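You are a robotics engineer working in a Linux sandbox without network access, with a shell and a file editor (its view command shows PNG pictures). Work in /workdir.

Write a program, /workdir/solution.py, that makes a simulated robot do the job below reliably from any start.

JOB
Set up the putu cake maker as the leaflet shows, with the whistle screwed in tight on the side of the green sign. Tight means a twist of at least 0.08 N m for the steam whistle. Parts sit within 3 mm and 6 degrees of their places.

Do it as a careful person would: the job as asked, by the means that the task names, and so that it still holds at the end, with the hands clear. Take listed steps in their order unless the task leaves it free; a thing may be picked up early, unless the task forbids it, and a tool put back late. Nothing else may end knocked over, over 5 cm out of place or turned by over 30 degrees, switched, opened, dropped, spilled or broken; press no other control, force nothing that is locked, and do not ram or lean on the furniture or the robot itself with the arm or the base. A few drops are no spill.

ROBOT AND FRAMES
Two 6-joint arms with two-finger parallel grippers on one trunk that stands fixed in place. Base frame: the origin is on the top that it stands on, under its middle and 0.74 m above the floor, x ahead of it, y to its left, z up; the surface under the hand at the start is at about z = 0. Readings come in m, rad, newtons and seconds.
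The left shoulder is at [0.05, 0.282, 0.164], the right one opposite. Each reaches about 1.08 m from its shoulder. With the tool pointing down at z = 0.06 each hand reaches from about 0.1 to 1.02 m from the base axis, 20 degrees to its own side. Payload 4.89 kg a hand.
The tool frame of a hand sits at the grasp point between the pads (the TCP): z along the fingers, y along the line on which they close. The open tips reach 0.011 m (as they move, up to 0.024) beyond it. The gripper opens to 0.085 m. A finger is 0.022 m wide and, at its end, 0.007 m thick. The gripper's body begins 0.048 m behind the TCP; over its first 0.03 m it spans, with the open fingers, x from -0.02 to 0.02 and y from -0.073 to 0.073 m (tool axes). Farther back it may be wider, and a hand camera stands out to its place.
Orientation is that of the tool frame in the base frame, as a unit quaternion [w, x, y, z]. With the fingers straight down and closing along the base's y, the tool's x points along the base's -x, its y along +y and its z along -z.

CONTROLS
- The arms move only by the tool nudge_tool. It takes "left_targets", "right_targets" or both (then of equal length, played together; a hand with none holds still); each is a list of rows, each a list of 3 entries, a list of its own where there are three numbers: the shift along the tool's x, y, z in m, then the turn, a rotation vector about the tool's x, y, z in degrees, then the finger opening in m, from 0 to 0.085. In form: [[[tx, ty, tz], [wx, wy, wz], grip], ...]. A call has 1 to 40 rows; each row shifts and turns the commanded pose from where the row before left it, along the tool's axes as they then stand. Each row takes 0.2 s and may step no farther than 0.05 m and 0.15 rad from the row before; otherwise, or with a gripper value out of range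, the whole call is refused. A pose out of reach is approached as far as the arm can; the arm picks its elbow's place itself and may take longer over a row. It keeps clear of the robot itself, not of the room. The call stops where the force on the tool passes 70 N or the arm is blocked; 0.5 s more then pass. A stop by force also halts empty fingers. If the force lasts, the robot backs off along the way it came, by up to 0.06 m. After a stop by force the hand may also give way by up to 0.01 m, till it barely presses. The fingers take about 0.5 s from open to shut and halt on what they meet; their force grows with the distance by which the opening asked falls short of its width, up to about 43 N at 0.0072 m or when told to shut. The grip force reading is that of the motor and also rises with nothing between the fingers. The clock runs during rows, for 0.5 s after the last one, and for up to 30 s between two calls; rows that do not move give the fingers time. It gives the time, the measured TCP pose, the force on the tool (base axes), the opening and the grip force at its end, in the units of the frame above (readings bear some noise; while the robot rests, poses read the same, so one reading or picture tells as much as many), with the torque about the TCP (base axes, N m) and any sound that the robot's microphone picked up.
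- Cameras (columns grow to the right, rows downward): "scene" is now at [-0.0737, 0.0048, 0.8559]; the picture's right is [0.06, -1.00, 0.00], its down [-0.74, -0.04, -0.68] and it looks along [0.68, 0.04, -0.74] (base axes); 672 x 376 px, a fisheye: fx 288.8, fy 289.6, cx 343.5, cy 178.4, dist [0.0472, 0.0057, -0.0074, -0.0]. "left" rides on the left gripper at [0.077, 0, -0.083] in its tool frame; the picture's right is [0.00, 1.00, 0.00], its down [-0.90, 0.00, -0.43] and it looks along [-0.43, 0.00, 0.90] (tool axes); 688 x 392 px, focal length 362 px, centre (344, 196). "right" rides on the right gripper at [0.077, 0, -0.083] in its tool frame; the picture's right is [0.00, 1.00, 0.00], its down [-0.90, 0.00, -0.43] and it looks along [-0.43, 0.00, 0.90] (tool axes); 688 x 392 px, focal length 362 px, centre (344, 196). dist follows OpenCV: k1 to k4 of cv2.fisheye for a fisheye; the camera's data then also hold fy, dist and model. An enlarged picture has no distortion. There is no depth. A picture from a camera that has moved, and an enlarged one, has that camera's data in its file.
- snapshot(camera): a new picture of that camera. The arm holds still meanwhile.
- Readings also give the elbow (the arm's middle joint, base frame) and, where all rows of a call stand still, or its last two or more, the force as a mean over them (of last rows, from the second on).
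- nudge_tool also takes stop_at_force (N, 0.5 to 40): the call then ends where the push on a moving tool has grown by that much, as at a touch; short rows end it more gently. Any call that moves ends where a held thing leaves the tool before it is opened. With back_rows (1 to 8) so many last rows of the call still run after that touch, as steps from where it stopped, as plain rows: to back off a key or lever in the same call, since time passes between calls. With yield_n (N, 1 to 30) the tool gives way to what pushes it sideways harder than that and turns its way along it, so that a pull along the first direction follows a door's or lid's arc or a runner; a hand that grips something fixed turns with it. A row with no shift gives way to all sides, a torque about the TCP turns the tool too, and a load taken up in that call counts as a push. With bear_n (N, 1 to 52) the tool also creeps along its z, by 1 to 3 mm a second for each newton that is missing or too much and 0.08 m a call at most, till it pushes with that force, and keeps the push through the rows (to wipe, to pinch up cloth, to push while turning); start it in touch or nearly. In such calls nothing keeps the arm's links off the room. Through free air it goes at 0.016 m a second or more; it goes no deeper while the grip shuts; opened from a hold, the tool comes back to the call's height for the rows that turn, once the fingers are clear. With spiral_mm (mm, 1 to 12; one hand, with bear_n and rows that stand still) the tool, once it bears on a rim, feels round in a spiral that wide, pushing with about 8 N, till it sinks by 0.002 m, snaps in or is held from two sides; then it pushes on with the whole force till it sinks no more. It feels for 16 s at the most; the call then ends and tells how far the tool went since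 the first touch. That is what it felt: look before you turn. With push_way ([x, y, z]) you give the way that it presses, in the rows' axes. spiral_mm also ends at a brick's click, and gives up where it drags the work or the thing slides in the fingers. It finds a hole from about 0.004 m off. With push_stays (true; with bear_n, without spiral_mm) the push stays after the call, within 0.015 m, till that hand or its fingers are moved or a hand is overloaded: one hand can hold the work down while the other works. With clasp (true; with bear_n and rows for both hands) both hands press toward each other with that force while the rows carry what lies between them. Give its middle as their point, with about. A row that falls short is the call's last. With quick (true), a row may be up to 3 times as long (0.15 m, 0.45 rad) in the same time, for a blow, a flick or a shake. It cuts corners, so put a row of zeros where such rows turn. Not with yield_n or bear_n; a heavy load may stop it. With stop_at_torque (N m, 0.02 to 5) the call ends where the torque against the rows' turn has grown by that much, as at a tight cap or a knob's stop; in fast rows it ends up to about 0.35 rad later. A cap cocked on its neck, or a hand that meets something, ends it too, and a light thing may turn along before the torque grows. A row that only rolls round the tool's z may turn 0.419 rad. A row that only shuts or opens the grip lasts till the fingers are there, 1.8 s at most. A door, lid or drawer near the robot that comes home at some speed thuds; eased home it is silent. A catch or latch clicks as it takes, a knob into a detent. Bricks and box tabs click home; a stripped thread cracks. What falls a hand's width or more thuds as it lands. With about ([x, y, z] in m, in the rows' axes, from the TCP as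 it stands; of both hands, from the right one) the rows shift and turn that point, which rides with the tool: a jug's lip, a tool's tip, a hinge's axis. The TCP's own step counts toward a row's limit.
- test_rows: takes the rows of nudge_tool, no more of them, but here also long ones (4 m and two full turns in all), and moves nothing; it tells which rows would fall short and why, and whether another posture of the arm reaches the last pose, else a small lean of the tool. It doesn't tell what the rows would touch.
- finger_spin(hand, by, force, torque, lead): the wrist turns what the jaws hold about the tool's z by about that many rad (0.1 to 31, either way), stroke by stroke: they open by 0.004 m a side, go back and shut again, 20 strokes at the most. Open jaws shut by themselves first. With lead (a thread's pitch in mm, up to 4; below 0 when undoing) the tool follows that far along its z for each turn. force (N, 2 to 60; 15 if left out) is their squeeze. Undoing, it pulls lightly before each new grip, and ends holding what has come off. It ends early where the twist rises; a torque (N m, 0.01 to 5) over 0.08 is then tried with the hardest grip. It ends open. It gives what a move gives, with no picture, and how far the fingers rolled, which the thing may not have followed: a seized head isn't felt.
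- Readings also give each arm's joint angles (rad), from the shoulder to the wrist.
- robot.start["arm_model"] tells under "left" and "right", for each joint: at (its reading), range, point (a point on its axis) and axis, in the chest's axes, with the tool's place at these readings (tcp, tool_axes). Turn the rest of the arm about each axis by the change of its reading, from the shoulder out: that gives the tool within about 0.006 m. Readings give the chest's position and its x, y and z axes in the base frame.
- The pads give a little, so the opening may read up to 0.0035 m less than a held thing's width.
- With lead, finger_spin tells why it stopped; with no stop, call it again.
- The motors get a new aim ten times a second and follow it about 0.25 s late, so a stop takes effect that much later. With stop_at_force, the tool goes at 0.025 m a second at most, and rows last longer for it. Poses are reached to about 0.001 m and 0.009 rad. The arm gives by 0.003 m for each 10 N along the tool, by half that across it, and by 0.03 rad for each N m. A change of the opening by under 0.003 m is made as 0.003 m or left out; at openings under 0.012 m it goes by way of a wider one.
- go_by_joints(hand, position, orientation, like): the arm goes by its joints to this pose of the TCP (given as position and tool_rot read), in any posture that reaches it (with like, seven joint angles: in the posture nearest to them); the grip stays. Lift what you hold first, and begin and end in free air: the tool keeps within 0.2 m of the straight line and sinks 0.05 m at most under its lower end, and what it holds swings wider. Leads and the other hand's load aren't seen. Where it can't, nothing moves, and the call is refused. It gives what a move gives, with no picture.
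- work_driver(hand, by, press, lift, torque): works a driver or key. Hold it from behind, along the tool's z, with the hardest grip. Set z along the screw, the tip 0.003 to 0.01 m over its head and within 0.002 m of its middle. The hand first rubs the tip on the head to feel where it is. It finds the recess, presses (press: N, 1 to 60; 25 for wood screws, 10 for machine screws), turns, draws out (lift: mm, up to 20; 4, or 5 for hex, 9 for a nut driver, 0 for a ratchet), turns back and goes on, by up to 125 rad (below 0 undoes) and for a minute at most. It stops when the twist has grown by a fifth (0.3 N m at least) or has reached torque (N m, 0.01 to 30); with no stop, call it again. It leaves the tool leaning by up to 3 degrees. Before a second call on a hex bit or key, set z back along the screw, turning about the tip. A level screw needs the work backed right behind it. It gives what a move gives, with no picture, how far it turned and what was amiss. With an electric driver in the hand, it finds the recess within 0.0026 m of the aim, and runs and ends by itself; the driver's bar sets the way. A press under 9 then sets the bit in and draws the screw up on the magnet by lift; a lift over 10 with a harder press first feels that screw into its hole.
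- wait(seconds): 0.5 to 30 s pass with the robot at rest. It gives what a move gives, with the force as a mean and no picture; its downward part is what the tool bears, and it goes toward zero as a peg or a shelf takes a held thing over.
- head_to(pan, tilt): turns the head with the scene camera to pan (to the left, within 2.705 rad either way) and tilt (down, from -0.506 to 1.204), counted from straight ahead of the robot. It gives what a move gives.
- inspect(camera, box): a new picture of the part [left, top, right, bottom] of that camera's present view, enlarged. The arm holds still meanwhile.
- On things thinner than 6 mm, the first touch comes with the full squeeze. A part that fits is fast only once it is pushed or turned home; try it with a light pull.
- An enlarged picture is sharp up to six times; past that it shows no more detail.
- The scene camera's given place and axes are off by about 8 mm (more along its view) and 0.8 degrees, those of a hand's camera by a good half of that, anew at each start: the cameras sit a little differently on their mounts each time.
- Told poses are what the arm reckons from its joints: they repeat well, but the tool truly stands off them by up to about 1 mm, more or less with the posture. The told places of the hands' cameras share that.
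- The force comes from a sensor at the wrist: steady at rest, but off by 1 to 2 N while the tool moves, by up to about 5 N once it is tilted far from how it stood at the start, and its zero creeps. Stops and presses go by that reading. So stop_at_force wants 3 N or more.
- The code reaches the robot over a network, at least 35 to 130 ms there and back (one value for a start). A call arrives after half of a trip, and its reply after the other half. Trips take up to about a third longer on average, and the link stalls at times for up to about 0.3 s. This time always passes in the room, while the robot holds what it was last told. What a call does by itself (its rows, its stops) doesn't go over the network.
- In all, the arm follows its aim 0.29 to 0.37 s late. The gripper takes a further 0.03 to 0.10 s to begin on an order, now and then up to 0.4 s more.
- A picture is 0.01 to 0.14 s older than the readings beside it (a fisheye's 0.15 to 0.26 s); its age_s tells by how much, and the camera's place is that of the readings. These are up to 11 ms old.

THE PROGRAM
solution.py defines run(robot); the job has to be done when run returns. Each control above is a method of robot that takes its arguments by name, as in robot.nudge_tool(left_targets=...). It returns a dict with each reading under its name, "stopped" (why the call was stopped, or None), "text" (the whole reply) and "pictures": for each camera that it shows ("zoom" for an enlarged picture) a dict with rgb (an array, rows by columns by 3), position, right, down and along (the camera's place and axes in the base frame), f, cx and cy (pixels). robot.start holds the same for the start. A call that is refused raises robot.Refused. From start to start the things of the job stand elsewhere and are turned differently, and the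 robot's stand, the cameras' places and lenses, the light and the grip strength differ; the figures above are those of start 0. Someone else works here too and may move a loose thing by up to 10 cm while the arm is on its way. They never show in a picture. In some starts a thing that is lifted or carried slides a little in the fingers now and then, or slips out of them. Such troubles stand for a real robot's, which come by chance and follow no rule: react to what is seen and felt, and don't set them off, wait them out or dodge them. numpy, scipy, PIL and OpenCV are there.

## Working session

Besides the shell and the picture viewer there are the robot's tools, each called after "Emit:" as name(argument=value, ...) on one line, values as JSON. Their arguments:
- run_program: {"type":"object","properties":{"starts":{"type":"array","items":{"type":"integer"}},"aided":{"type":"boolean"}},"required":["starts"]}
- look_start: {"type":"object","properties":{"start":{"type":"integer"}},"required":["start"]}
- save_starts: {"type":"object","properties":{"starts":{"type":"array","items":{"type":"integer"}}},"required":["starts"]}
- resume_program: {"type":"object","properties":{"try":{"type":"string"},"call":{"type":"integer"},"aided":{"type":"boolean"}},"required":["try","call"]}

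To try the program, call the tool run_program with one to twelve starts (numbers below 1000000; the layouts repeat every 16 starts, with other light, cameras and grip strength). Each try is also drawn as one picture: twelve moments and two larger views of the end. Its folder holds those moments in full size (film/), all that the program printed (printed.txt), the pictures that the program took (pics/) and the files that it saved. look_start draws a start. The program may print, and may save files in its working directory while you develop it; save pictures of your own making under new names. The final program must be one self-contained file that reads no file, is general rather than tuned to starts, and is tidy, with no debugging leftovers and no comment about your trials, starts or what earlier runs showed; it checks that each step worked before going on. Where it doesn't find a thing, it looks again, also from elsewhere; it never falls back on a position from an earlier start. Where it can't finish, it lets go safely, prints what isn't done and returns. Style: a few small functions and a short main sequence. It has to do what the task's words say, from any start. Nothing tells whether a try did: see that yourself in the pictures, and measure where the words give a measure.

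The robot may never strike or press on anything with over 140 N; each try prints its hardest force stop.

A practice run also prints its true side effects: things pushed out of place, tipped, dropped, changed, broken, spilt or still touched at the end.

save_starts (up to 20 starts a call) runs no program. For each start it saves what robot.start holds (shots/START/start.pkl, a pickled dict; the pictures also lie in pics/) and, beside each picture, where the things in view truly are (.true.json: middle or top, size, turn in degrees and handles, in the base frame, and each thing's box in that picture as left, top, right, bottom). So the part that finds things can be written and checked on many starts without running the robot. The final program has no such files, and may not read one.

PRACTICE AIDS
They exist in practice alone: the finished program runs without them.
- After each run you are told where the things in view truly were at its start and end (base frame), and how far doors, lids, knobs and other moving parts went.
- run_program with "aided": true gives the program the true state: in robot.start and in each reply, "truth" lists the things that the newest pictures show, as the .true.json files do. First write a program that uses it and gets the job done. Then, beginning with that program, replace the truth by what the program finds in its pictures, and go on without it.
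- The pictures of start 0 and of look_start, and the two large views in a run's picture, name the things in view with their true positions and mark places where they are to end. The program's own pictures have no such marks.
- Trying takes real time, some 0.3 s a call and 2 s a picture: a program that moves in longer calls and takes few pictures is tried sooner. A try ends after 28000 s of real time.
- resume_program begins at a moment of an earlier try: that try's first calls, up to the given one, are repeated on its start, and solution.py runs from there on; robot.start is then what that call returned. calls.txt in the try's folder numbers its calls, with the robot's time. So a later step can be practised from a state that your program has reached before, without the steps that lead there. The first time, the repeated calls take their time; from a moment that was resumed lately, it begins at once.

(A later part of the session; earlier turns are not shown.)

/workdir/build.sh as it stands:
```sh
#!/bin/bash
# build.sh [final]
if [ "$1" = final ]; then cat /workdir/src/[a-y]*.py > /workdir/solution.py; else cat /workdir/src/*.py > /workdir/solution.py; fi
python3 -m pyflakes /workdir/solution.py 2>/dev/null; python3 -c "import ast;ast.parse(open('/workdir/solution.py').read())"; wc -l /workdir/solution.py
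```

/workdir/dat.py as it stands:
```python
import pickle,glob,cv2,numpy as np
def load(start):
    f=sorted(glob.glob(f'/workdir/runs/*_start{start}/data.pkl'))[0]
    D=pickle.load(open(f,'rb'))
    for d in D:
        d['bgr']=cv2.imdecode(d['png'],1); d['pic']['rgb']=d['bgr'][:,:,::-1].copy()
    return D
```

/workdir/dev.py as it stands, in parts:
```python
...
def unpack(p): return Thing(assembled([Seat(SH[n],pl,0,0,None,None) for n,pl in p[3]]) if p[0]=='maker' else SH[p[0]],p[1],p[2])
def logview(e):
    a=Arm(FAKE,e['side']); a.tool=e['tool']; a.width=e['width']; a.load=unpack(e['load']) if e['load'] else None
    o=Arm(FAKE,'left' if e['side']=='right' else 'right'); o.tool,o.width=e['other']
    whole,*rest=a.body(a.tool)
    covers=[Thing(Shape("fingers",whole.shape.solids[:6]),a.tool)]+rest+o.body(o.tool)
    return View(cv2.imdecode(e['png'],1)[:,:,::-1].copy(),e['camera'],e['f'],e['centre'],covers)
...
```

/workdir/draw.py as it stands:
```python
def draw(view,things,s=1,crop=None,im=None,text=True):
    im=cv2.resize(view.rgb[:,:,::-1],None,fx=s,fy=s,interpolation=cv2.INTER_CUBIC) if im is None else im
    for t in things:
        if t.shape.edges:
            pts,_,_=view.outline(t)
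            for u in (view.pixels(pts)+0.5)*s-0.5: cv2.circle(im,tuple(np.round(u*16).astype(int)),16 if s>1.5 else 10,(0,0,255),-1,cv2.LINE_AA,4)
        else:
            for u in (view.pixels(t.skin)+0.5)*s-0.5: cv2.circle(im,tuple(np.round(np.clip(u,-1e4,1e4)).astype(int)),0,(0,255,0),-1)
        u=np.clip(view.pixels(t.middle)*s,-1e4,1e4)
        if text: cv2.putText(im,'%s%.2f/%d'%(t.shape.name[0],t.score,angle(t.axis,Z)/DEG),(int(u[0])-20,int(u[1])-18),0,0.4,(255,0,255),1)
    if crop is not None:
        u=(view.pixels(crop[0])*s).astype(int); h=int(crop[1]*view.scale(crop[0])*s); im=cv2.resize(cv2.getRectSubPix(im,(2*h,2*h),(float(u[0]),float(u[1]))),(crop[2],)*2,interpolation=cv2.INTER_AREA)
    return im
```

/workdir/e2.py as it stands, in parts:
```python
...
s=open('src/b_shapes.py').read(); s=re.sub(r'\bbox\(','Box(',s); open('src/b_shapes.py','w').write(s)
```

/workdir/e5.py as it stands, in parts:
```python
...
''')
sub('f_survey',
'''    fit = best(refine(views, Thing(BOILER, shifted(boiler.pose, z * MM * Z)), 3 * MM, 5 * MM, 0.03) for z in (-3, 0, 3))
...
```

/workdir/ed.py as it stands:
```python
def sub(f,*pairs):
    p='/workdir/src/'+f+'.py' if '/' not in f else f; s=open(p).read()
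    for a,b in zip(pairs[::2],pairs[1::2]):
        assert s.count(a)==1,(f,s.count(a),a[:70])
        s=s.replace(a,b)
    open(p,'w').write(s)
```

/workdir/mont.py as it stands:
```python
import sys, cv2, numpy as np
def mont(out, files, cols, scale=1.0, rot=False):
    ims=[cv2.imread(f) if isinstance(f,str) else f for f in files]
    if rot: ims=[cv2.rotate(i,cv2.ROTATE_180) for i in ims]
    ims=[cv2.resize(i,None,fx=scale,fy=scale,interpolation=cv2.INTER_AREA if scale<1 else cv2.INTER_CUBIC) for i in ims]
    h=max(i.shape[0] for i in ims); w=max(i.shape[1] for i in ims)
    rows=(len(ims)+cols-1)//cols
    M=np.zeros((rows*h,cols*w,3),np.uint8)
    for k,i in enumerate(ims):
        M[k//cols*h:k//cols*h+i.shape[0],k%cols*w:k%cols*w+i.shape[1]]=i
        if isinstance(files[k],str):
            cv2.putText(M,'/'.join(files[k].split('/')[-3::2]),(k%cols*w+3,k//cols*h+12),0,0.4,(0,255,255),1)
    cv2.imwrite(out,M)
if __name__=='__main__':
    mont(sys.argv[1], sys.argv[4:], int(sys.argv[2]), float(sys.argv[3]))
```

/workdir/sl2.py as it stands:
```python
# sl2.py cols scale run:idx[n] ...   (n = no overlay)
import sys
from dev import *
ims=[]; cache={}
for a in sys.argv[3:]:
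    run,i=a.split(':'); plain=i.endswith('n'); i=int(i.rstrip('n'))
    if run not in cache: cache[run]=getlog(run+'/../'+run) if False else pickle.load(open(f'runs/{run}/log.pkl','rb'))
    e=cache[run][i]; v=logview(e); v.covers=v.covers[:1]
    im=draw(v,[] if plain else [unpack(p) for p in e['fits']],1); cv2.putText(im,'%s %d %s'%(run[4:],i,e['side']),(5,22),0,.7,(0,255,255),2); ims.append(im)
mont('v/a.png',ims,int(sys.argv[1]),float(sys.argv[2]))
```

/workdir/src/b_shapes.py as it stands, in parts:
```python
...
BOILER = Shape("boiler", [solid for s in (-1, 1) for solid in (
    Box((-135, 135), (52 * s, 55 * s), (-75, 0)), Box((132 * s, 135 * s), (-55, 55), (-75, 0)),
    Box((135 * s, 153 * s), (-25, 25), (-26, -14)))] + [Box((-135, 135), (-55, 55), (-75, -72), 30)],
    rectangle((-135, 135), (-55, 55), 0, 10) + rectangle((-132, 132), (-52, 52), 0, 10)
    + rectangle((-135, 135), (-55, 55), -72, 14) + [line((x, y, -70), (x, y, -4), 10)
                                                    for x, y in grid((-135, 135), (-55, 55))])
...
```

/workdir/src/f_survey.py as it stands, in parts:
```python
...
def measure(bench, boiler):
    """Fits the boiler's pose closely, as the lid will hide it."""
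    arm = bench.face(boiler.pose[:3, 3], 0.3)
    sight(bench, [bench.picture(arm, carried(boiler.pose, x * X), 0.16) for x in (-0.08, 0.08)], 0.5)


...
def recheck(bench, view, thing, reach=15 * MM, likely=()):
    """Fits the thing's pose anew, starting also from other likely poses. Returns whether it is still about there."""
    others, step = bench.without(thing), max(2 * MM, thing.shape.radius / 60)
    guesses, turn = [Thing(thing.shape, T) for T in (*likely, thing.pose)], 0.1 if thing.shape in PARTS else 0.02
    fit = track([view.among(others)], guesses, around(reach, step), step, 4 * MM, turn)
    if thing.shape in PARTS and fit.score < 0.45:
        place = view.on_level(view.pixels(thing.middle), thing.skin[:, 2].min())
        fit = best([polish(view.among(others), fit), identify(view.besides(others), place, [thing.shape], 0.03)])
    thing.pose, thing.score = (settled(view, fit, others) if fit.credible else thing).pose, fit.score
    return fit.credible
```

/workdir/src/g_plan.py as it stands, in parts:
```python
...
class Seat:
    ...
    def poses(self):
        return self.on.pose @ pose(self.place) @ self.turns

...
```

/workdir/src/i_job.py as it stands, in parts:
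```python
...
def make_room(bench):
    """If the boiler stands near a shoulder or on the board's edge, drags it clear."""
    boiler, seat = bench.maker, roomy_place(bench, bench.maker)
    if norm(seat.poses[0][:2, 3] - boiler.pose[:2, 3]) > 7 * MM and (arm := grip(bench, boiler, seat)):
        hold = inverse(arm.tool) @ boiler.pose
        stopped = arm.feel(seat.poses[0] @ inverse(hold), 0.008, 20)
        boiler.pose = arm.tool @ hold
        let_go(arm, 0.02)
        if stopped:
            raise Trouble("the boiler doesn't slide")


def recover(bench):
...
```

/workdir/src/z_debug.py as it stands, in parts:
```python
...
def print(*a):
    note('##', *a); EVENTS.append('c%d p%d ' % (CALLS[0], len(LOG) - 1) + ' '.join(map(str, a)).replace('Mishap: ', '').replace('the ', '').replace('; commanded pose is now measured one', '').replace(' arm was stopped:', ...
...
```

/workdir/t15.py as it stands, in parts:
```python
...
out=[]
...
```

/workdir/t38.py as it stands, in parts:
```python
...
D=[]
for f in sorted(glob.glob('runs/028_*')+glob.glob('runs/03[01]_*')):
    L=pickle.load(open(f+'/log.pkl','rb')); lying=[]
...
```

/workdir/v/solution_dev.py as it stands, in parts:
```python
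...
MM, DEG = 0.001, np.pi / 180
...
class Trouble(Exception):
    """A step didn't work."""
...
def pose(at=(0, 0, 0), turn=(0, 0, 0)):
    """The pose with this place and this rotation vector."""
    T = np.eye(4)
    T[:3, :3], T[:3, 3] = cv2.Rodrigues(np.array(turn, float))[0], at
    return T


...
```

View /workdir/v/a.png

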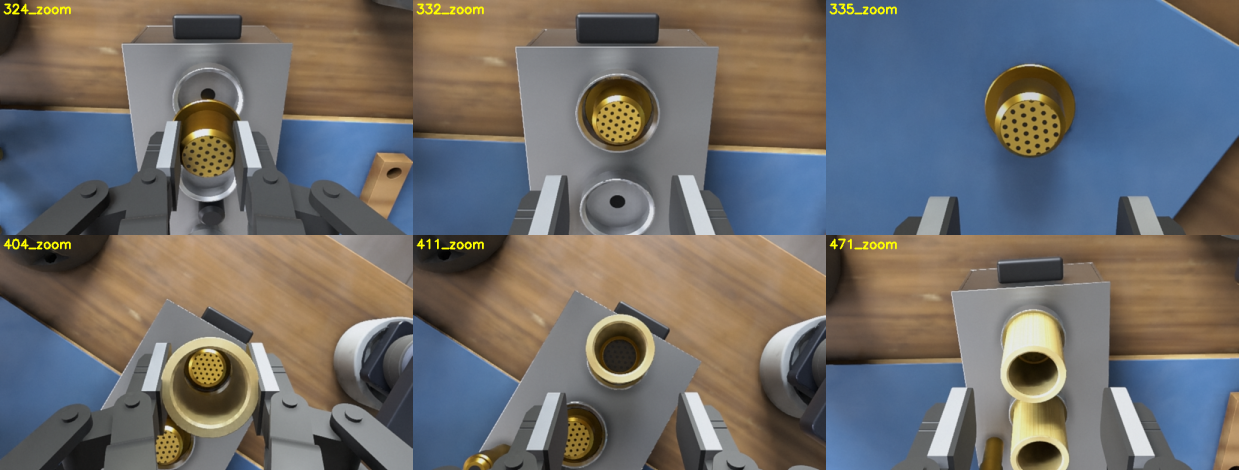

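```bash
cd /workdir && cat > t48.py <<'E'
import re,sys
from dev import *
class B:
    def __init__(s,t): s.things=t
    def without(s,t): return [o for o in s.things if o is not t]
rng=np.random.default_rng(0)
for f in sorted(glob.glob('runs/0[23]*_start*/log.txt')):
    for l in open(f):
        m=re.match(r'c\d+ t\d+ p(\d+) recheck \w+ boiler.*score ([\d.]+)',l)
        if not m or f<'runs/028': continue
        e=pickle.load(open(f.replace('.txt','.pkl'),'rb'))[int(m[1])]; v=logview(e); out=[]
        for d in [(30,0),(-30,0),(80,0),(-80,0),(0,25),(0,-25),(0,60),(40,-40),(60,5)]:
            things=[unpack(p) for p in e['things']]; b=[t for t in things if t.shape is BOILER][0]
            b.pose=b.pose@pose([d[0]*MM,d[1]*MM,0]); recheck(B(things),v,b); out.append('%.2f'%b.score)
        print(f[5:16],m[2],' '.join(out),flush=True); break
E
OMP_NUM_THREADS=1 timeout 550 python3 t48.py
```

```text
028_start1/ 0.34 0.33 0.21 0.06 0.12 0.19 0.22 0.14 0.08 0.09
028_start10 0.31 0.19 0.28 0.14 0.06 0.04 0.14 0.01 0.04 0.19
028_start12 0.38 0.26 0.17 0.04 0.11 0.00 0.16 0.01 0.01 0.26
028_start14 0.50 0.19 0.28 0.18 0.05 0.00 0.24 0.04 0.01 0.21
028_start4/ 0.41 0.30 0.24 0.05 0.09 0.16 0.00 0.03 0.00 0.08
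030_start37 0.53 0.24 0.14 0.06 0.05 0.19 0.18 0.09 0.14 0.10
030_start48 0.35 0.06 0.14 0.06 0.07 0.04 0.12 0.02 0.16 0.15
031_start49 0.52 0.10 0.21 0.11 0.10 0.13 0.28 0.04 0.17 0.16
031_start53 0.39 0.17 0.08 0.04 0.04 0.03 0.15 0.04 0.09 0.07
031_start60 0.54 0.20 0.09 0.07 0.08 0.04 0.20 0.08 0.13 0.20
032_start53 0.43 0.25 0.08 0.05 0.07 0.05 0.15 0.02 0.13 0.06
032_start60 0.51 0.28 0.07 0.05 0.06 0.06 0.19 0.09 0.10 0.15
033_start60 0.62 0.33 0.07 0.07 0.09 0.05 0.17 0.08 0.16 0.35
```

```bash
cd /workdir && for s in 104 107; do ls runs/034_start$s/pics | grep png | tr '\n' ' ' | sed 's/_zoom.png/z/g; s/.png//g'; echo; grep -v "^[0-9]* [0-9.]* s [a-z_]*$" runs/034_start$s/calls.txt | cut -c1-150 | grep -i "left the" ; done
```

```text
000_left 000_right 000_scene 008z 015z 017_left 018_right 022_right 026_right 027z 028z 030z 031z 033z 037_right 038z 039z 041z 042z 044z 051_left 052z 053z 054z 056z 057z 058z 066_right 072_left 078z 079z 082z 091z 100z 103z 107z 116z 124z 128z 139z 144z 153z 161z 164z 173z 180z 183z 192z 200z 203z 212z 219z 222z 233_left 236_left 237z 243z 248z 257z 264z 270z 284_left 287_left 288z 292z 297z 306z 313z 318z 327z 334z 337z 346z 353z 358z 366z 374z 377z 385z 393z 396z 404z 412z 415z 423z 430z 434z 437z 440z 443z 
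000_left 000_right 000_scene 008z 015z 017_left 018_right 022_right 026_right 027z 028z 030z 031z 033z 037_right 038z 039z 041z 042z 049_left 050z 051z 052z 053z 055z 056z 057z 064_right 068_right 071z 072z 076z 085z 094z 097z 101_right 102z 103z 107_right 108z 109z 115_left 116z 122_right 123z 127z 136z 144z 147z 159z 164z 173z 181z 184z 193z 200z 204z 212z 220z 225z 240_left 243_left 244z 245z 247z 252z 258z 266z 278z 282z 290z 297z 303z 311z 318z 321z 330z 337z 340z 349z 356z 359z 368z 375z 380z 389z 396z 399z 408z 415z 418z 427z 434z 437z 445z 453z 458z 463z 466z 469z 
```

```bash
cd /workdir && python3 - <<'E'
from ed import sub
sub('f_survey','''    """Fits the thing's pose anew, starting also from other likely poses. Returns whether it is still about there."""
''','''    """Fits the thing's pose anew, starting also from other likely poses. Returns whether it is still about there.

    The boiler is too long to show whole from near, so a poorer fit tells that it is there."""
''','''    return fit.credible
''','''    return fit.credible or (thing.shape is BOILER and fit.score > 0.22)
''')
sub('i_job','''            raise Trouble("the boiler doesn't slide")
''','''            raise Trouble("the boiler doesn't slide")
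        measure(bench, boiler)
''')
import cv2
from mont import mont
ims=[]
for s,n in [(104,'222_zoom'),(104,'236_left'),(104,'237_zoom'),(104,'270_zoom'),(104,'287_left'),(104,'288_zoom'),(107,'225_zoom'),(107,'243_left'),(107,'244_zoom')]:
    im=cv2.imread(f'runs/034_start{s}/pics/'+n+'.png'); cv2.putText(im,f'{s} '+n,(5,22),0,.7,(0,255,255),2); ims.append(im)
mont('v/a.png',ims,3,0.65)
E
```

```text
(no output)
```

View /workdir/v/a.png

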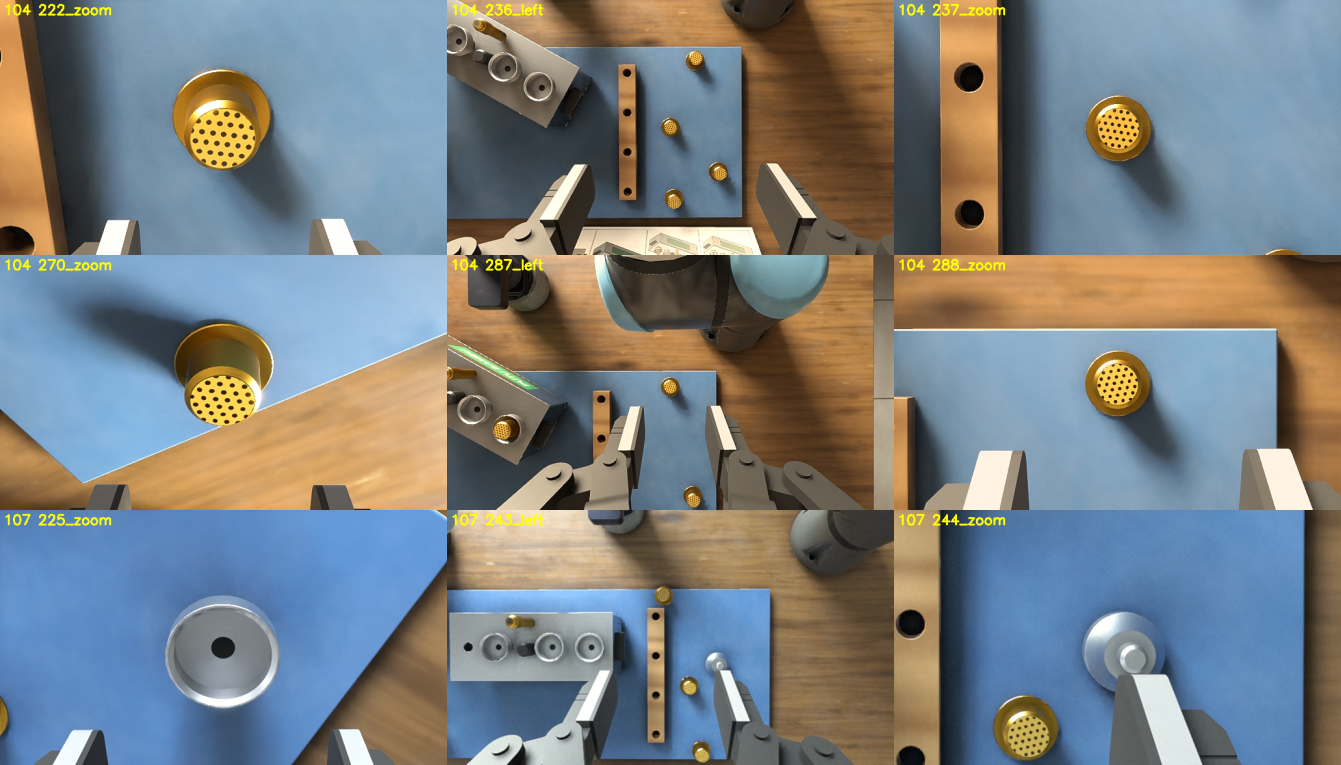

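```bash
cd /workdir && python3 - <<'E'
from ed import sub
sub('z_debug',"{}, 4, 0, 10, 3000","dict(whistle=.7, nozzle=.12, strainer=.08, mould=.15, lid=.2), 3, 0, 10, 3000","s.rng.integers(1, min(len(k[key]), 12))","s.rng.integers(0, 5)")
E
./build.sh; cp -r src old/src_ctx9c
```

```text
1674 /workdir/solution.py
```

Emit:
run_program(starts=[112,114,116,117,119,123,124,126], aided=true)

```text
start 112: the program ran to its end; ended at 961 s after 507 calls; force stops 0; side effects: none; picture: runs/035_start112/film.png
truly, at the start (base frame, m): putu boiler middle [0.212, -0.15, 0.05], turned -81.0 degrees; boiler lid middle [0.533, -0.195, 0.028], turned 169.0 degrees; steam nozzle middle [0.225, 0.22, 0.032], turned 123.0 degrees; brass strainer middle [0.171, 0.08, 0.02], turned 179.0 degrees; putu bamboo mould middle [0.217, -0.458, 0.042], turned 60.0 degrees; steam nozzle middle [0.31, 0.075, 0.034], turned -90.0 degrees; brass strainer middle [0.441, 0.01, 0.023], turned 136.0 degrees; putu bamboo mould middle [0.338, -0.379, 0.042], turned 151.0 degrees; steam nozzle middle [0.381, 0.116, 0.032], turned -113.0 degrees; brass strainer middle [0.448, 0.142, 0.023], turned -84.0 degrees; putu bamboo mould middle [0.327, -0.495, 0.042], turned 39.0 degrees; steam nozzle middle [0.359, 0.232, 0.032], turned -22.0 degrees; brass strainer middle [0.457, 0.247, 0.023], turned -89.0 degrees; putu bamboo mould middle [0.498, -0.402, 0.042], turned -146.0 degrees; steam whistle middle [0.31, -0.44, 0.049], turned -90.0 degrees; putu cake maker leaflet middle [0.635, 0.11, 0.133], turned -90.0 degrees
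truly, at the end (base frame, m): putu boiler middle [0.238, -0.146, 0.05], turned -81.0 degrees; boiler lid middle [0.239, -0.146, 0.095], turned -81.0 degrees; steam nozzle middle [0.256, -0.252, 0.096], turned 88.0 degrees; brass strainer middle [0.256, -0.252, 0.115], turned 128.0 degrees; putu bamboo mould middle [0.232, -0.102, 0.136], turned 25.0 degrees; steam nozzle middle [0.222, -0.041, 0.096], turned -95.0 degrees; brass strainer middle [0.221, -0.042, 0.115], turned 131.0 degrees; putu bamboo mould middle [0.221, -0.041, 0.136], turned 145.0 degrees; steam nozzle middle [0.232, -0.102, 0.096], turned -179.0 degrees; brass strainer middle [0.232, -0.103, 0.115], turned -88.0 degrees; putu bamboo mould middle [0.246, -0.19, 0.136], turned 34.0 degrees; steam nozzle middle [0.246, -0.19, 0.096], turned -104.0 degrees; brass strainer middle [0.246, -0.19, 0.115], turned -95.0 degrees; putu bamboo mould middle [0.256, -0.252, 0.136], turned 178.0 degrees; steam whistle middle [0.199, -0.153, 0.111], turned -42.0 degrees
c80 p27 right TESTDROP lid.; c249 p68 right TESTDROP nozzle.; c276 p74 right TESTDROP nozzle.; c505 p114 The putu cake maker is set up.
real 2268 s, cpu 214 s, sim 961 s, calls 507, pictures 115

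start 114: the program ran to its end; ended at 812 s after 390 calls; force stops 0; side effects: none; picture: runs/035_start114/film.png
truly, at the start (base frame, m): putu boiler middle [0.249, -0.168, 0.05], turned 108.0 degrees; boiler lid middle [0.43, -0.105, 0.03], turned -91.0 degrees; steam nozzle middle [0.175, 0.117, 0.032], turned -117.0 degrees; brass strainer middle [0.232, 0.268, 0.023], turned 9.0 degrees; putu bamboo mould middle [0.204, -0.388, 0.042], turned 12.0 degrees; steam nozzle middle [0.299, 0.102, 0.034], turned -91.0 degrees; brass strainer middle [0.301, 0.187, 0.023], turned -91.0 degrees; putu bamboo mould middle [0.428, -0.412, 0.042], turned -84.0 degrees; steam nozzle middle [0.463, 0.232, 0.032], turned 71.0 degrees; brass strainer middle [0.366, 0.138, 0.023], turned -124.0 degrees; putu bamboo mould middle [0.548, -0.348, 0.018], turned 91.0 degrees; steam nozzle middle [0.336, 0.255, 0.032], turned -167.0 degrees; brass strainer middle [0.495, 0.087, 0.023], turned 142.0 degrees; putu bamboo mould middle [0.348, -0.442, 0.042], turned 32.0 degrees; steam whistle middle [0.29, -0.412, 0.049], turned -91.0 degrees; putu cake maker leaflet middle [0.635, 0.16, 0.133], turned -90.0 degrees
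truly, at the end (base frame, m): putu boiler middle [0.249, -0.168, 0.05], turned 108.0 degrees; boiler lid middle [0.248, -0.167, 0.095], turned 108.0 degrees; steam nozzle middle [0.261, -0.209, 0.096], turned -175.0 degrees; brass strainer middle [0.215, -0.065, 0.115], turned -143.0 degrees; putu bamboo mould middle [0.28, -0.268, 0.136], turned 17.0 degrees; steam nozzle middle [0.28, -0.268, 0.096], turned -88.0 degrees; brass strainer middle [0.234, -0.126, 0.115], turned -87.0 degrees; putu bamboo mould middle [0.234, -0.125, 0.136], turned -82.0 degrees; steam nozzle middle [0.215, -0.066, 0.096], turned 44.0 degrees; brass strainer middle [0.28, -0.268, 0.115], turned -31.0 degrees; putu bamboo mould middle [0.215, -0.066, 0.136], turned -57.0 degrees; steam nozzle middle [0.234, -0.125, 0.096], turned 166.0 degrees; brass strainer middle [0.261, -0.209, 0.115], turned 132.0 degrees; putu bamboo mould middle [0.261, -0.208, 0.136], turned 10.0 degrees; steam whistle middle [0.286, -0.155, 0.111], turned -102.0 degrees
c84 p27 right TESTDROP whistle.; c270 p58 right TESTDROP strainer.; c388 p81 The putu cake maker is set up.
real 1772 s, cpu 192 s, sim 812 s, calls 390, pictures 82

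start 116: the program ran to its end; ended at 823 s after 410 calls; force stops 0; side effects: none; picture: runs/035_start116/film.png
truly, at the start (base frame, m): putu boiler middle [0.165, -0.199, 0.049], turned 5.0 degrees; boiler lid middle [0.437, -0.151, 0.03], turned -89.0 degrees; steam nozzle middle [0.17, 0.071, 0.032], turned -43.0 degrees; brass strainer middle [0.229, 0.191, 0.023], turned 37.0 degrees; putu bamboo mould middle [0.23, -0.411, 0.042], turned -4.0 degrees; steam nozzle middle [0.329, 0.227, 0.032], turned -147.0 degrees; brass strainer middle [0.371, 0.09, 0.023], turned 141.0 degrees; putu bamboo mould middle [0.356, -0.443, 0.042], turned -91.0 degrees; steam nozzle middle [0.33, -0.03, 0.032], turned -7.0 degrees; brass strainer middle [0.36, 0.159, 0.023], turned 15.0 degrees; putu bamboo mould middle [0.343, -0.355, 0.042], turned 27.0 degrees; steam nozzle middle [0.496, 0.057, 0.027], turned 48.0 degrees; brass strainer middle [0.46, 0.196, 0.023], turned 119.0 degrees; putu bamboo mould middle [0.32, -0.516, 0.042], turned -72.0 degrees; steam whistle middle [0.307, -0.463, 0.049], turned -89.0 degrees; putu cake maker leaflet middle [0.635, 0.11, 0.133], turned -90.0 degrees
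truly, at the end (base frame, m): putu boiler middle [0.207, -0.161, 0.05], turned 4.0 degrees; boiler lid middle [0.206, -0.161, 0.095], turned 4.0 degrees; steam nozzle middle [0.1, -0.168, 0.096], turned -39.0 degrees; brass strainer middle [0.162, -0.163, 0.115], turned 15.0 degrees; putu bamboo mould middle [0.101, -0.168, 0.136], turned 26.0 degrees; steam nozzle middle [0.25, -0.157, 0.096], turned -142.0 degrees; brass strainer middle [0.1, -0.168, 0.115], turned 58.0 degrees; putu bamboo mould middle [0.25, -0.157, 0.136], turned -88.0 degrees; steam nozzle middle [0.162, -0.163, 0.096], turned -50.0 degrees; brass strainer middle [0.25, -0.158, 0.115], turned 15.0 degrees; putu bamboo mould middle [0.162, -0.163, 0.136], turned 29.0 degrees; steam nozzle middle [0.312, -0.154, 0.096], turned -7.0 degrees; brass strainer middle [0.311, -0.155, 0.115], turned 127.0 degrees; putu bamboo mould middle [0.311, -0.155, 0.136], turned -48.0 degrees; steam whistle middle [0.209, -0.201, 0.111], turned -116.0 degrees
c103 p35 right TESTDROP whistle.; c326 p72 right TESTDROP mould.; c408 p91 The putu cake maker is set up.
real 1834 s, cpu 196 s, sim 823 s, calls 410, pictures 92

start 117: the program ran to its end; ended at 874 s after 436 calls; force stops 0; side effects: none; picture: runs/035_start117/film.png
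truly, at the start (base frame, m): putu boiler middle [0.241, -0.15, 0.05], turned -104.0 degrees; boiler lid middle [0.43, -0.13, 0.03], turned -90.0 degrees; steam nozzle middle [0.22, 0.075, 0.034], turned -90.0 degrees; brass strainer middle [0.187, 0.172, 0.023], turned 151.0 degrees; putu bamboo mould middle [0.207, -0.383, 0.042], turned 137.0 degrees; steam nozzle middle [0.441, 0.234, 0.032], turned 88.0 degrees; brass strainer middle [0.296, 0.16, 0.023], turned -90.0 degrees; putu bamboo mould middle [0.282, -0.39, 0.042], turned 147.0 degrees; steam nozzle middle [0.415, 0.05, 0.033], turned 97.0 degrees; brass strainer middle [0.346, 0.227, 0.023], turned 98.0 degrees; putu bamboo mould middle [0.327, -0.484, 0.042], turned 83.0 degrees; steam nozzle middle [0.494, 0.054, 0.032], turned 54.0 degrees; brass strainer middle [0.364, 0.143, 0.023], turned -112.0 degrees; putu bamboo mould middle [0.466, -0.383, 0.042], turned 75.0 degrees; steam whistle middle [0.295, -0.44, 0.049], turned -90.0 degrees
truly, at the end (base frame, m): putu boiler middle [0.259, -0.142, 0.05], turned -103.0 degrees; boiler lid middle [0.259, -0.142, 0.095], turned -103.0 degrees; steam nozzle middle [0.282, -0.038, 0.096], turned -58.0 degrees; brass strainer middle [0.249, -0.185, 0.115], turned 49.0 degrees; putu bamboo mould middle [0.269, -0.099, 0.136], turned 169.0 degrees; steam nozzle middle [0.249, -0.185, 0.096], turned 31.0 degrees; brass strainer middle [0.281, -0.038, 0.115], turned -87.0 degrees; putu bamboo mould middle [0.281, -0.038, 0.136], turned 177.0 degrees; steam nozzle middle [0.236, -0.246, 0.096], turned -175.0 degrees; brass strainer middle [0.235, -0.247, 0.115], turned 56.0 degrees; putu bamboo mould middle [0.235, -0.247, 0.136], turned 130.0 degrees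; steam nozzle middle [0.269, -0.099, 0.096], turned 117.0 degrees; brass strainer middle [0.269, -0.099, 0.115], turned -108.0 degrees; putu bamboo mould middle [0.248, -0.185, 0.136], turned 78.0 degrees; steam whistle middle [0.22, -0.134, 0.111], turned -41.0 degrees
c60 p24 boiler doesn't slide.; c176 p49 fingers missed nozzle.; c337 p76 right TESTDROP mould.; c434 p97 The putu cake maker is set up.
real 1947 s, cpu 211 s, sim 874 s, calls 436, pictures 98

start 119: the program ran to its end; ended at 960 s after 486 calls; force stops 0; side effects: none; picture: runs/035_start119/film.png
truly, at the start (base frame, m): putu boiler middle [0.228, -0.073, 0.05], turned -73.0 degrees; boiler lid middle [0.489, -0.172, 0.03], turned 7.0 degrees; steam nozzle middle [0.185, 0.272, 0.032], turned -108.0 degrees; brass strainer middle [0.24, 0.159, 0.023], turned -133.0 degrees; putu bamboo mould middle [0.17, -0.309, 0.042], turned -107.0 degrees; steam nozzle middle [0.468, 0.153, 0.032], turned -149.0 degrees; brass strainer middle [0.338, 0.257, 0.023], turned 104.0 degrees; putu bamboo mould middle [0.345, -0.461, 0.042], turned -61.0 degrees; steam nozzle middle [0.423, -0.048, 0.032], turned 118.0 degrees; brass strainer middle [0.402, 0.064, 0.023], turned -177.0 degrees; putu bamboo mould middle [0.458, -0.374, 0.042], turned 142.0 degrees; steam nozzle middle [0.474, 0.074, 0.032], turned 91.0 degrees; brass strainer middle [0.469, 0.273, 0.023], turned -158.0 degrees; putu bamboo mould middle [0.39, -0.388, 0.042], turned -162.0 degrees; steam whistle middle [0.284, -0.411, 0.049], turned -91.0 degrees; putu cake maker leaflet middle [0.631, 0.149, 0.133], turned -90.0 degrees
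truly, at the end (base frame, m): putu boiler middle [0.228, -0.073, 0.05], turned -73.0 degrees; boiler lid middle [0.229, -0.072, 0.095], turned -73.0 degrees; steam nozzle middle [0.259, -0.173, 0.096], turned 15.0 degrees; brass strainer middle [0.198, 0.029, 0.115], turned -76.0 degrees; putu bamboo mould middle [0.198, 0.029, 0.136], turned -149.0 degrees; steam nozzle middle [0.241, -0.114, 0.096], turned -176.0 degrees; brass strainer middle [0.241, -0.114, 0.115], turned 105.0 degrees; putu bamboo mould middle [0.258, -0.173, 0.136], turned -90.0 degrees; steam nozzle middle [0.198, 0.029, 0.096], turned 121.0 degrees; brass strainer middle [0.216, -0.029, 0.115], turned -84.0 degrees; putu bamboo mould middle [0.241, -0.114, 0.136], turned 143.0 degrees; steam nozzle middle [0.216, -0.029, 0.096], turned 32.0 degrees; brass strainer middle [0.258, -0.173, 0.115], turned -157.0 degrees; putu bamboo mould middle [0.215, -0.029, 0.136], turned 169.0 degrees; steam whistle middle [0.191, -0.083, 0.111], turned -171.0 degrees
c83 p26 right TESTDROP whistle.; c105 p31 right TESTDROP whistle.; c146 p43 right TESTDROP whistle.; c177 p56 whistle is no longer where it was.; c484 p109 The putu cake maker is set up.
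real 2118 s, cpu 219 s, sim 960 s, calls 486, pictures 110

start 123: the program ran to its end; ended at 1077 s after 548 calls; force stops 0; side effects: none; picture: runs/035_start123/film.png
truly, at the start (base frame, m): putu boiler middle [0.275, -0.13, 0.05], turned -90.0 degrees; boiler lid middle [0.43, -0.13, 0.03], turned -90.0 degrees; steam nozzle middle [0.254, 0.227, 0.032], turned -99.0 degrees; brass strainer middle [0.178, 0.09, 0.023], turned 173.0 degrees; putu bamboo mould middle [0.227, -0.384, 0.042], turned -116.0 degrees; steam nozzle middle [0.296, 0.075, 0.034], turned -90.0 degrees; brass strainer middle [0.357, 0.14, 0.023], turned -76.0 degrees; putu bamboo mould middle [0.502, -0.406, 0.042], turned -96.0 degrees; steam nozzle middle [0.358, 0.217, 0.032], turned 96.0 degrees; brass strainer middle [0.469, 0.236, 0.023], turned 174.0 degrees; putu bamboo mould middle [0.395, -0.46, 0.042], turned -78.0 degrees; steam nozzle middle [0.448, 0.075, 0.034], turned -90.0 degrees; brass strainer middle [0.486, 0.164, 0.023], turned 108.0 degrees; putu bamboo mould middle [0.426, -0.382, 0.042], turned -173.0 degrees; steam whistle middle [0.295, -0.44, 0.049], turned -90.0 degrees; putu cake maker leaflet middle [0.627, 0.107, 0.133], turned -90.0 degrees
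truly, at the end (base frame, m): putu boiler middle [0.275, -0.13, 0.05], turned -90.0 degrees; boiler lid middle [0.275, -0.13, 0.095], turned -90.0 degrees; steam nozzle middle [0.276, -0.235, 0.096], turned -173.0 degrees; brass strainer middle [0.274, -0.023, 0.115], turned -169.0 degrees; putu bamboo mould middle [0.274, -0.024, 0.136], turned -149.0 degrees; steam nozzle middle [0.274, -0.024, 0.096], turned -149.0 degrees; brass strainer middle [0.276, -0.234, 0.115], turned 0.0 degrees; putu bamboo mould middle [0.276, -0.234, 0.136], turned -141.0 degrees; steam nozzle middle [0.275, -0.174, 0.096], turned 58.0 degrees; brass strainer middle [0.276, -0.174, 0.115], turned 171.0 degrees; putu bamboo mould middle [0.275, -0.173, 0.136], turned -77.0 degrees; steam nozzle middle [0.275, -0.086, 0.096], turned -22.0 degrees; brass strainer middle [0.274, -0.085, 0.115], turned 109.0 degrees; putu bamboo mould middle [0.274, -0.085, 0.136], turned 143.0 degrees; steam whistle middle [0.235, -0.13, 0.111], turned -160.0 degrees
c122 p47 right TESTDROP whistle.; c145 p53 right TESTDROP whistle.; c194 p62 left TESTDROP whistle.; c234 p71 whistle doesn't sit.; c546 p128 The putu cake maker is set up.
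real 2568 s, cpu 284 s, sim 1077 s, calls 548, pictures 129

start 124: the program ran to its end; ended at 891 s after 444 calls; force stops 0; side effects: none; picture: runs/035_start124/film.png
truly, at the start (base frame, m): putu boiler middle [0.167, -0.044, 0.05], turned 82.0 degrees; boiler lid middle [0.43, -0.03, 0.03], turned -90.0 degrees; brass strainer middle [0.212, 0.222, 0.023], turned 135.0 degrees; putu bamboo mould middle [0.273, -0.254, 0.042], turned 9.0 degrees; steam nozzle middle [0.296, 0.175, 0.034], turned -90.0 degrees; brass strainer middle [0.402, 0.284, 0.023], turned -37.0 degrees; steam nozzle middle [0.488, 0.242, 0.032], turned 164.0 degrees; brass strainer middle [0.391, 0.211, 0.023], turned 108.0 degrees; putu bamboo mould middle [0.391, -0.271, 0.042], turned -81.0 degrees; steam nozzle middle [0.498, 0.335, 0.032], turned 14.0 degrees; brass strainer middle [0.339, 0.344, 0.023], turned -72.0 degrees; putu bamboo mould middle [0.477, -0.305, 0.042], turned -170.0 degrees; steam whistle middle [0.295, -0.34, 0.049], turned -90.0 degrees; putu cake maker leaflet middle [0.635, 0.21, 0.133], turned -90.0 degrees; blue work board middle [0.335, -0.03, 0.014], turned -90.0 degrees
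truly, at the end (base frame, m): putu boiler middle [0.2, -0.044, 0.05], turned 82.0 degrees; boiler lid middle [0.201, -0.045, 0.095], turned 82.0 degrees; steam nozzle middle [0.194, -0.089, 0.096], turned 158.0 degrees; brass strainer middle [0.185, -0.15, 0.115], turned 21.0 degrees; putu bamboo mould middle [0.184, -0.151, 0.136], turned 2.0 degrees; steam nozzle middle [0.185, -0.15, 0.096], turned -98.0 degrees; brass strainer middle [0.207, -0.001, 0.115], turned -28.0 degrees; putu bamboo mould middle [0.216, 0.06, 0.136], turned -146.0 degrees; steam nozzle middle [0.207, -0.002, 0.096], turned -129.0 degrees; brass strainer middle [0.194, -0.089, 0.115], turned 24.0 degrees; putu bamboo mould middle [0.194, -0.089, 0.136], turned -43.0 degrees; steam nozzle middle [0.216, 0.06, 0.096], turned 66.0 degrees; brass strainer middle [0.216, 0.06, 0.115], turned -80.0 degrees; putu bamboo mould middle [0.206, -0.001, 0.136], turned -175.0 degrees; steam whistle middle [0.24, -0.05, 0.111], turned -110.0 degrees
c316 p65 fingers missed mould.; c333 p72 mould is no longer where it was.; c354 p77 mould is no longer where it was.; c373 p82 mould is no longer where it was.; c442 p97 The putu cake maker is set up.
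real 2070 s, cpu 212 s, sim 891 s, calls 444, pictures 98

start 126: the program ran to its end; ended at 828 s after 395 calls; force stops 0; side effects: none; picture: runs/035_start126/film.png
truly, at the start (base frame, m): putu boiler middle [0.129, -0.192, 0.047], turned -5.0 degrees; boiler lid middle [0.428, -0.037, 0.03], turned -91.0 degrees; steam nozzle middle [0.26, 0.327, 0.032], turned 89.0 degrees; brass strainer middle [0.159, 0.288, 0.02], turned -14.0 degrees; putu bamboo mould middle [0.205, -0.308, 0.042], turned -136.0 degrees; steam nozzle middle [0.296, 0.169, 0.034], turned -91.0 degrees; brass strainer middle [0.377, 0.31, 0.023], turned -31.0 degrees; putu bamboo mould middle [0.305, -0.444, 0.042], turned -138.0 degrees; steam nozzle middle [0.385, 0.129, 0.029], turned -167.0 degrees; brass strainer middle [0.303, 0.242, 0.023], turned -23.0 degrees; putu bamboo mould middle [0.341, -0.321, 0.042], turned -127.0 degrees; steam nozzle middle [0.492, 0.179, 0.027], turned 50.0 degrees; brass strainer middle [0.482, 0.256, 0.023], turned 97.0 degrees; putu bamboo mould middle [0.428, -0.29, 0.042], turned -163.0 degrees; steam whistle middle [0.29, -0.346, 0.049], turned -91.0 degrees; blue work board middle [0.333, -0.036, 0.014], turned -91.0 degrees
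truly, at the end (base frame, m): putu boiler middle [0.199, -0.178, 0.05], turned -5.0 degrees; boiler lid middle [0.199, -0.178, 0.095], turned -4.0 degrees; steam nozzle middle [0.155, -0.174, 0.096], turned -59.0 degrees; brass strainer middle [0.304, -0.187, 0.115], turned 99.0 degrees; putu bamboo mould middle [0.093, -0.169, 0.136], turned -81.0 degrees; steam nozzle middle [0.093, -0.169, 0.096], turned -95.0 degrees; brass strainer middle [0.155, -0.173, 0.115], turned -37.0 degrees; putu bamboo mould middle [0.304, -0.186, 0.136], turned -140.0 degrees; steam nozzle middle [0.242, -0.182, 0.096], turned 33.0 degrees; brass strainer middle [0.093, -0.168, 0.115], turned -28.0 degrees; putu bamboo mould middle [0.155, -0.173, 0.136], turned -133.0 degrees; steam nozzle middle [0.304, -0.187, 0.096], turned -16.0 degrees; brass strainer middle [0.242, -0.182, 0.115], turned 96.0 degrees; putu bamboo mould middle [0.242, -0.182, 0.136], turned -168.0 degrees; steam whistle middle [0.195, -0.218, 0.111], turned -59.0 degrees
c178 p44 left TESTDROP nozzle.; c393 p83 The putu cake maker is set up.
real 2016 s, cpu 201 s, sim 828 s, calls 395, pictures 84
```

```bash
cd /workdir && ./build.sh final; awk '/fingers missed the mould/{f=1} f' runs/035_start124/log.txt | head -48 | cut -c1-175; grep -B4 -A2 "doesn't slide" runs/035_start117/log.txt | cut -c1-220
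```

```text
1574 /workdir/solution.py
c316 t644 p65 fill raised the fingers missed the mould
c316 t644 p65 ## Mishap: the fingers missed the mould.
c325 t652 p68 identify [ 478. -305.   11.] -> mould [ 498.3 -327.    40.7] tilt 1 yaw 0.0 score 0.01 err [ 87.3 -50.   -1.3] (true tilt 0)
c325 t652 p68 recheck False mould [ 478.  -305.4   40.6] tilt 0 yaw 0.0 score 0.01 moved [0. 0. 0.] 0.0 deg err [ 67.  -28.4  -1.4] (true tilt 0)
c326 t652 p69 identify [ 408. -282.   13.] -> mould [ 411.4 -278.5   41.8] tilt 0 yaw 0.0 score 0.71 err [ 0.4 -1.5 -0.2] (true tilt 0)
c327 t652 p70 identify [ 293. -343.   13.] -> whistle [ 305.1 -350.7   21.7] tilt 92 yaw -89.0 score 0.15 err [  65.1 -300.7  -89.3] (true tilt 0)
c327 t652 p70 scanned [ 478. -306.    0.] mm
c327 t652 p70 ======== fill mould
c330 t664 p71 sight maker [201.  -45.1  89.4] tilt 0 yaw 81.7 score 0.45 moved [ 0.7  0.3 -0.3] 0.1 deg err [-0.  -0.1 -0.1] (true tilt 0)
c330 t664 p71 identify [216.   1. 107.] -> mould [192.2  -6.6 149.1] tilt 10 yaw -0.1 score 0.12 err [-1.8 82.4 13.1] (true tilt 0)
c330 t664 p71 recheck True mould [203.6  -1.3 124.3] tilt 15 yaw 81.8 score 0.43 moved [  3.5   5.1 -11.4] 15.2 deg err [  9.6  87.7 -11.7] (true tilt 0)
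c330 t664 p71 sits False [ -3.7   0.3 -12.1] 15.1 deg
c333 t674 p72 identify [223.  -5.  91.] -> mould [190.    3.1 121.2] tilt 1 yaw -0.0 score 0.05 err [ -4.   92.1 -14.8] (true tilt 0)
c333 t674 p72 recheck False mould [203.6  -1.3 124.3] tilt 15 yaw 81.8 score 0.14 moved [0. 0. 0.] 0.0 deg err [  9.6  87.7 -11.7] (true tilt 0)
c333 t674 p72 reach_for raised the mould is no longer where it was
c333 t674 p72 fill raised the mould is no longer where it was
c333 t674 p72 ## Mishap: the mould is no longer where it was.
c346 t695 p75 identify [205.  -1.  91.] -> mould [205.6   4.9 120.8] tilt 1 yaw -0.0 score 0.01 err [ 11.6  93.9 -15.2] (true tilt 0)
c346 t695 p75 recheck True mould [206.1   0.3 135.6] tilt 6 yaw 81.9 score 0.37 moved [-3.1  0.1 10.4] 11.2 deg err [12.1 89.3 -0.4] (true tilt 0)
c346 t695 p75 scanned [193.  -8.   0.] mmm
c346 t695 p75 ======== fill mould
c351 t707 p76 sight maker [200.8 -44.9  88.5] tilt 0 yaw 81.9 score 0.58 moved [-0.1  0.2 -0.9] 0.3 deg err [-0.2  0.1 -1. ] (true tilt 0)
c351 t707 p76 identify [217.   4. 104.] -> mould [199.3   0.8 133.3] tilt 2 yaw -0.0 score 0.02 err [ 5.3 89.8 -2.7] (true tilt 0)
c351 t707 p76 recheck True mould [203.1  -2.9 122.1] tilt 13 yaw 81.9 score 0.44 moved [  2.4  -4.3 -12.9] 10.6 deg err [  9.1  86.1 -13.9] (true tilt 0)
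c351 t707 p76 sits False [ -4.1  -1.5 -13.4] 12.7 deg
c354 t719 p77 identify [220.  10.  89.] -> mould [193.7 -13.3 118.5] tilt 2 yaw -0.0 score 0.03 err [ -0.3  75.7 -17.5] (true tilt 0)
c354 t719 p77 recheck False mould [203.1  -2.9 122.1] tilt 13 yaw 81.9 score 0.17 moved [0. 0. 0.] 0.0 deg err [  9.1  86.1 -13.9] (true tilt 0)
c354 t719 p77 reach_for raised the mould is no longer where it was
c354 t719 p77 fill raised the mould is no longer where it was
c354 t719 p77 ## Mishap: the mould is no longer where it was.
c365 t736 p80 identify [205.  -3.  89.] -> mould [204.5   5.  119. ] tilt 2 yaw 0.0 score 0.02 err [ 10.5  94.  -17. ] (true tilt 0)
c365 t736 p80 recheck True mould [207.1   1.  126.1] tilt 5 yaw 81.9 score 0.43 moved [-1.9  4.5  3.4] 11.3 deg err [13.1 90.  -9.9] (true tilt 0)
c365 t736 p80 scanned [193.  -6.   0.] mmm
c365 t736 p80 ======== fill mould
c370 t748 p81 sight maker [200.7 -44.9  88.8] tilt 0 yaw 81.8 score 0.50 moved [-0.1 -0.1  0.3] 0.1 deg err [-0.2  0.1 -0.7] (true tilt 0)
c370 t748 p81 identify [217.   4.  95.] -> mould [191.6 -10.6 125.4] tilt 1 yaw -0.0 score 0.01 err [ -2.4  78.4 -10.6] (true tilt 0)
c370 t748 p81 recheck True mould [202.8  -5.7 121.9] tilt 12 yaw 81.7 score 0.46 moved [ 1.6 -8.1 -3.7] 11.6 deg err [  8.8  83.3 -14.1] (true tilt 0)
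c370 t748 p81 sits False [ -4.4  -4.3 -13.9] 12.5 deg
c373 t759 p82 identify [217.   8.  89.] -> mould [197.1 -15.7 118.5] tilt 1 yaw -0.0 score 0.01 err [  3.1  73.3 -17.5] (true tilt 0)
c373 t759 p82 recheck False mould [202.8  -5.7 121.9] tilt 12 yaw 81.7 score 0.17 moved [0. 0. 0.] 0.0 deg err [  8.8  83.3 -14.1] (true tilt 0)
c373 t759 p82 reach_for raised the mould is no longer where it was
c373 t759 p82 fill raised the mould is no longer where it was
c373 t759 p82 ## Mishap: the mould is no longer where it was.
c386 t781 p85 identify [204.  -5.  89.] -> mould [216.7  -1.5 118.3] tilt 2 yaw 0.0 score 0.02 err [ 22.7  87.5 -17.7] (true tilt 0)
c386 t781 p85 recheck False mould [202.8  -5.7 121.9] tilt 12 yaw 81.7 score 0.27 moved [0. 0. 0.] 0.0 deg err [  8.8  83.3 -14.1] (true tilt 0)
c387 t781 p86 identify [214. 169.  13.] -> strainer [218.6 164.8  28.6] tilt 110 yaw 90.0 score 0.21 err [  2.6 104.8 -86.4] (true tilt 0)
c387 t781 p86 scanned [193.  -8.   0.] mm
c387 t781 p86 ======== fill mould
c48 t82 p23     nozzle [495.3  55.   31.8] tilt 1 yaw -0.0 score 0.57
c53 t114 p24 recheck True boiler [ 240.9 -150.5   49.2] tilt 0 yaw 76.3 score 0.46 moved [-1.1 -0.9  0.1] 1.2 deg err [-0.1 -0.5 -0.8] (true tilt 0)
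c56 t118 p24 reached right lean 0 grasp [ -0.  -53.5   2.4] slant 0 w 0.003
c58 t121 p24    feel went [ 3.1  3.6 -0.1] short of goal [-10.8 -12.3  -0.2] [3.4, 2.6, 0.2]
c60 t125 p24 ## Mishap: the boiler doesn't slide.
c69 t135 p27 identify [270.  71.  13.] -> strainer [255.6  73.3  24.4] tilt 2 yaw 0.0 score 0.03 err [-40.4 -86.7   1.4] (true tilt 0)
c70 t135 p28 identify [ 330. -427.   13.] -> mould [ 330.4 -424.4   31.6] tilt 88 yaw -171.7 score 0.08 err [ 48.4 -34.4 -10.4] (true tilt 0)
```

```bash
cd /workdir && OMP_NUM_THREADS=1 python3 sl2.py 3 0.7 035_start124:71 035_start124:75 035_start124:81 035_start124:95 035_start124:96 035_start124:97; tail -22 runs/035_start124/log.txt | grep "recheck\|sits" | cut -c1-150; grep -h "sits" runs/035_start*/log.txt -B1 | grep "recheck True mould" | sed 's/.*score \([0-9.]*\).*/\1/' | sort | tr '\n' ' '
```

```text
c428 t861 p93 recheck True mould [216.7  61.1 134. ] tilt 1 yaw 37.2 score 0.60 moved [-0.4 -0.5 -0.6] 1.2 deg err [ 0.7  1.1 -2. ] (true tilt 0)
c428 t861 p93 sits True [ 0.5  1.  -1.9] 1.0 deg
c431 t866 p94 recheck True mould [ 185.8 -150.3  135.9] tilt 3 yaw 82.0 score 0.60 moved [ 0.8 -0.6  0.1] 2.8 deg err [ 1.8  0.7 -0.1] (true tilt 0)
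c431 t866 p94 sits True [-0.6 -0.6  0.1] 2.8 deg
c434 t869 p95 recheck True mould [195.  -89.  135.5] tilt 3 yaw 81.9 score 0.64 moved [ 1.7 -0.9 -0.4] 3.3 deg err [ 1.  -0.  -0.5] (true tilt 0)
c434 t869 p95 sits True [ 1.3 -0.5 -0.8] 2.7 deg
c439 t879 p96 recheck True mould [207.2  -1.6 133.1] tilt 1 yaw 81.7 score 0.57 moved [ 0.4 -0.  -3.8] 1.4 deg err [ 1.2 -0.6 -2.9] (true tilt 0)
c439 t879 p96 sits True [ 0.2 -0.3 -2.7] 1.1 deg
c442 t885 p97 recheck True mould [216.9  60.4 135.2] tilt 2 yaw 81.9 score 0.52 moved [ 2.2  0.3 -0.2] 2.5 deg err [ 0.9  0.4 -0.8] (true tilt 0)
c442 t885 p97 sits True [ 1.   0.5 -0.6] 2.6 deg
0.38 0.43 0.44 0.46 0.51 0.52 0.52 0.53 0.53 0.53 0.55 0.55 0.55 0.56 0.56 0.56 0.57 0.57 0.57 0.57 0.57 0.57 0.57 0.57 0.58 0.58 0.58 0.58 0.58 0.58 0.59 0.59 0.59 0.59 0.59 0.59 0.59 0.60 0.60 0.60 0.60 0.60 0.60 0.60 0.61 0.61 0.62 0.62 0.62 0.63 0.63 0.63 0.64 0.65 0.66 0.67 0.68 0.69 0.70 0.70 0.72 0.72 0.72 0.74 0.75 0.77 0.79 
```

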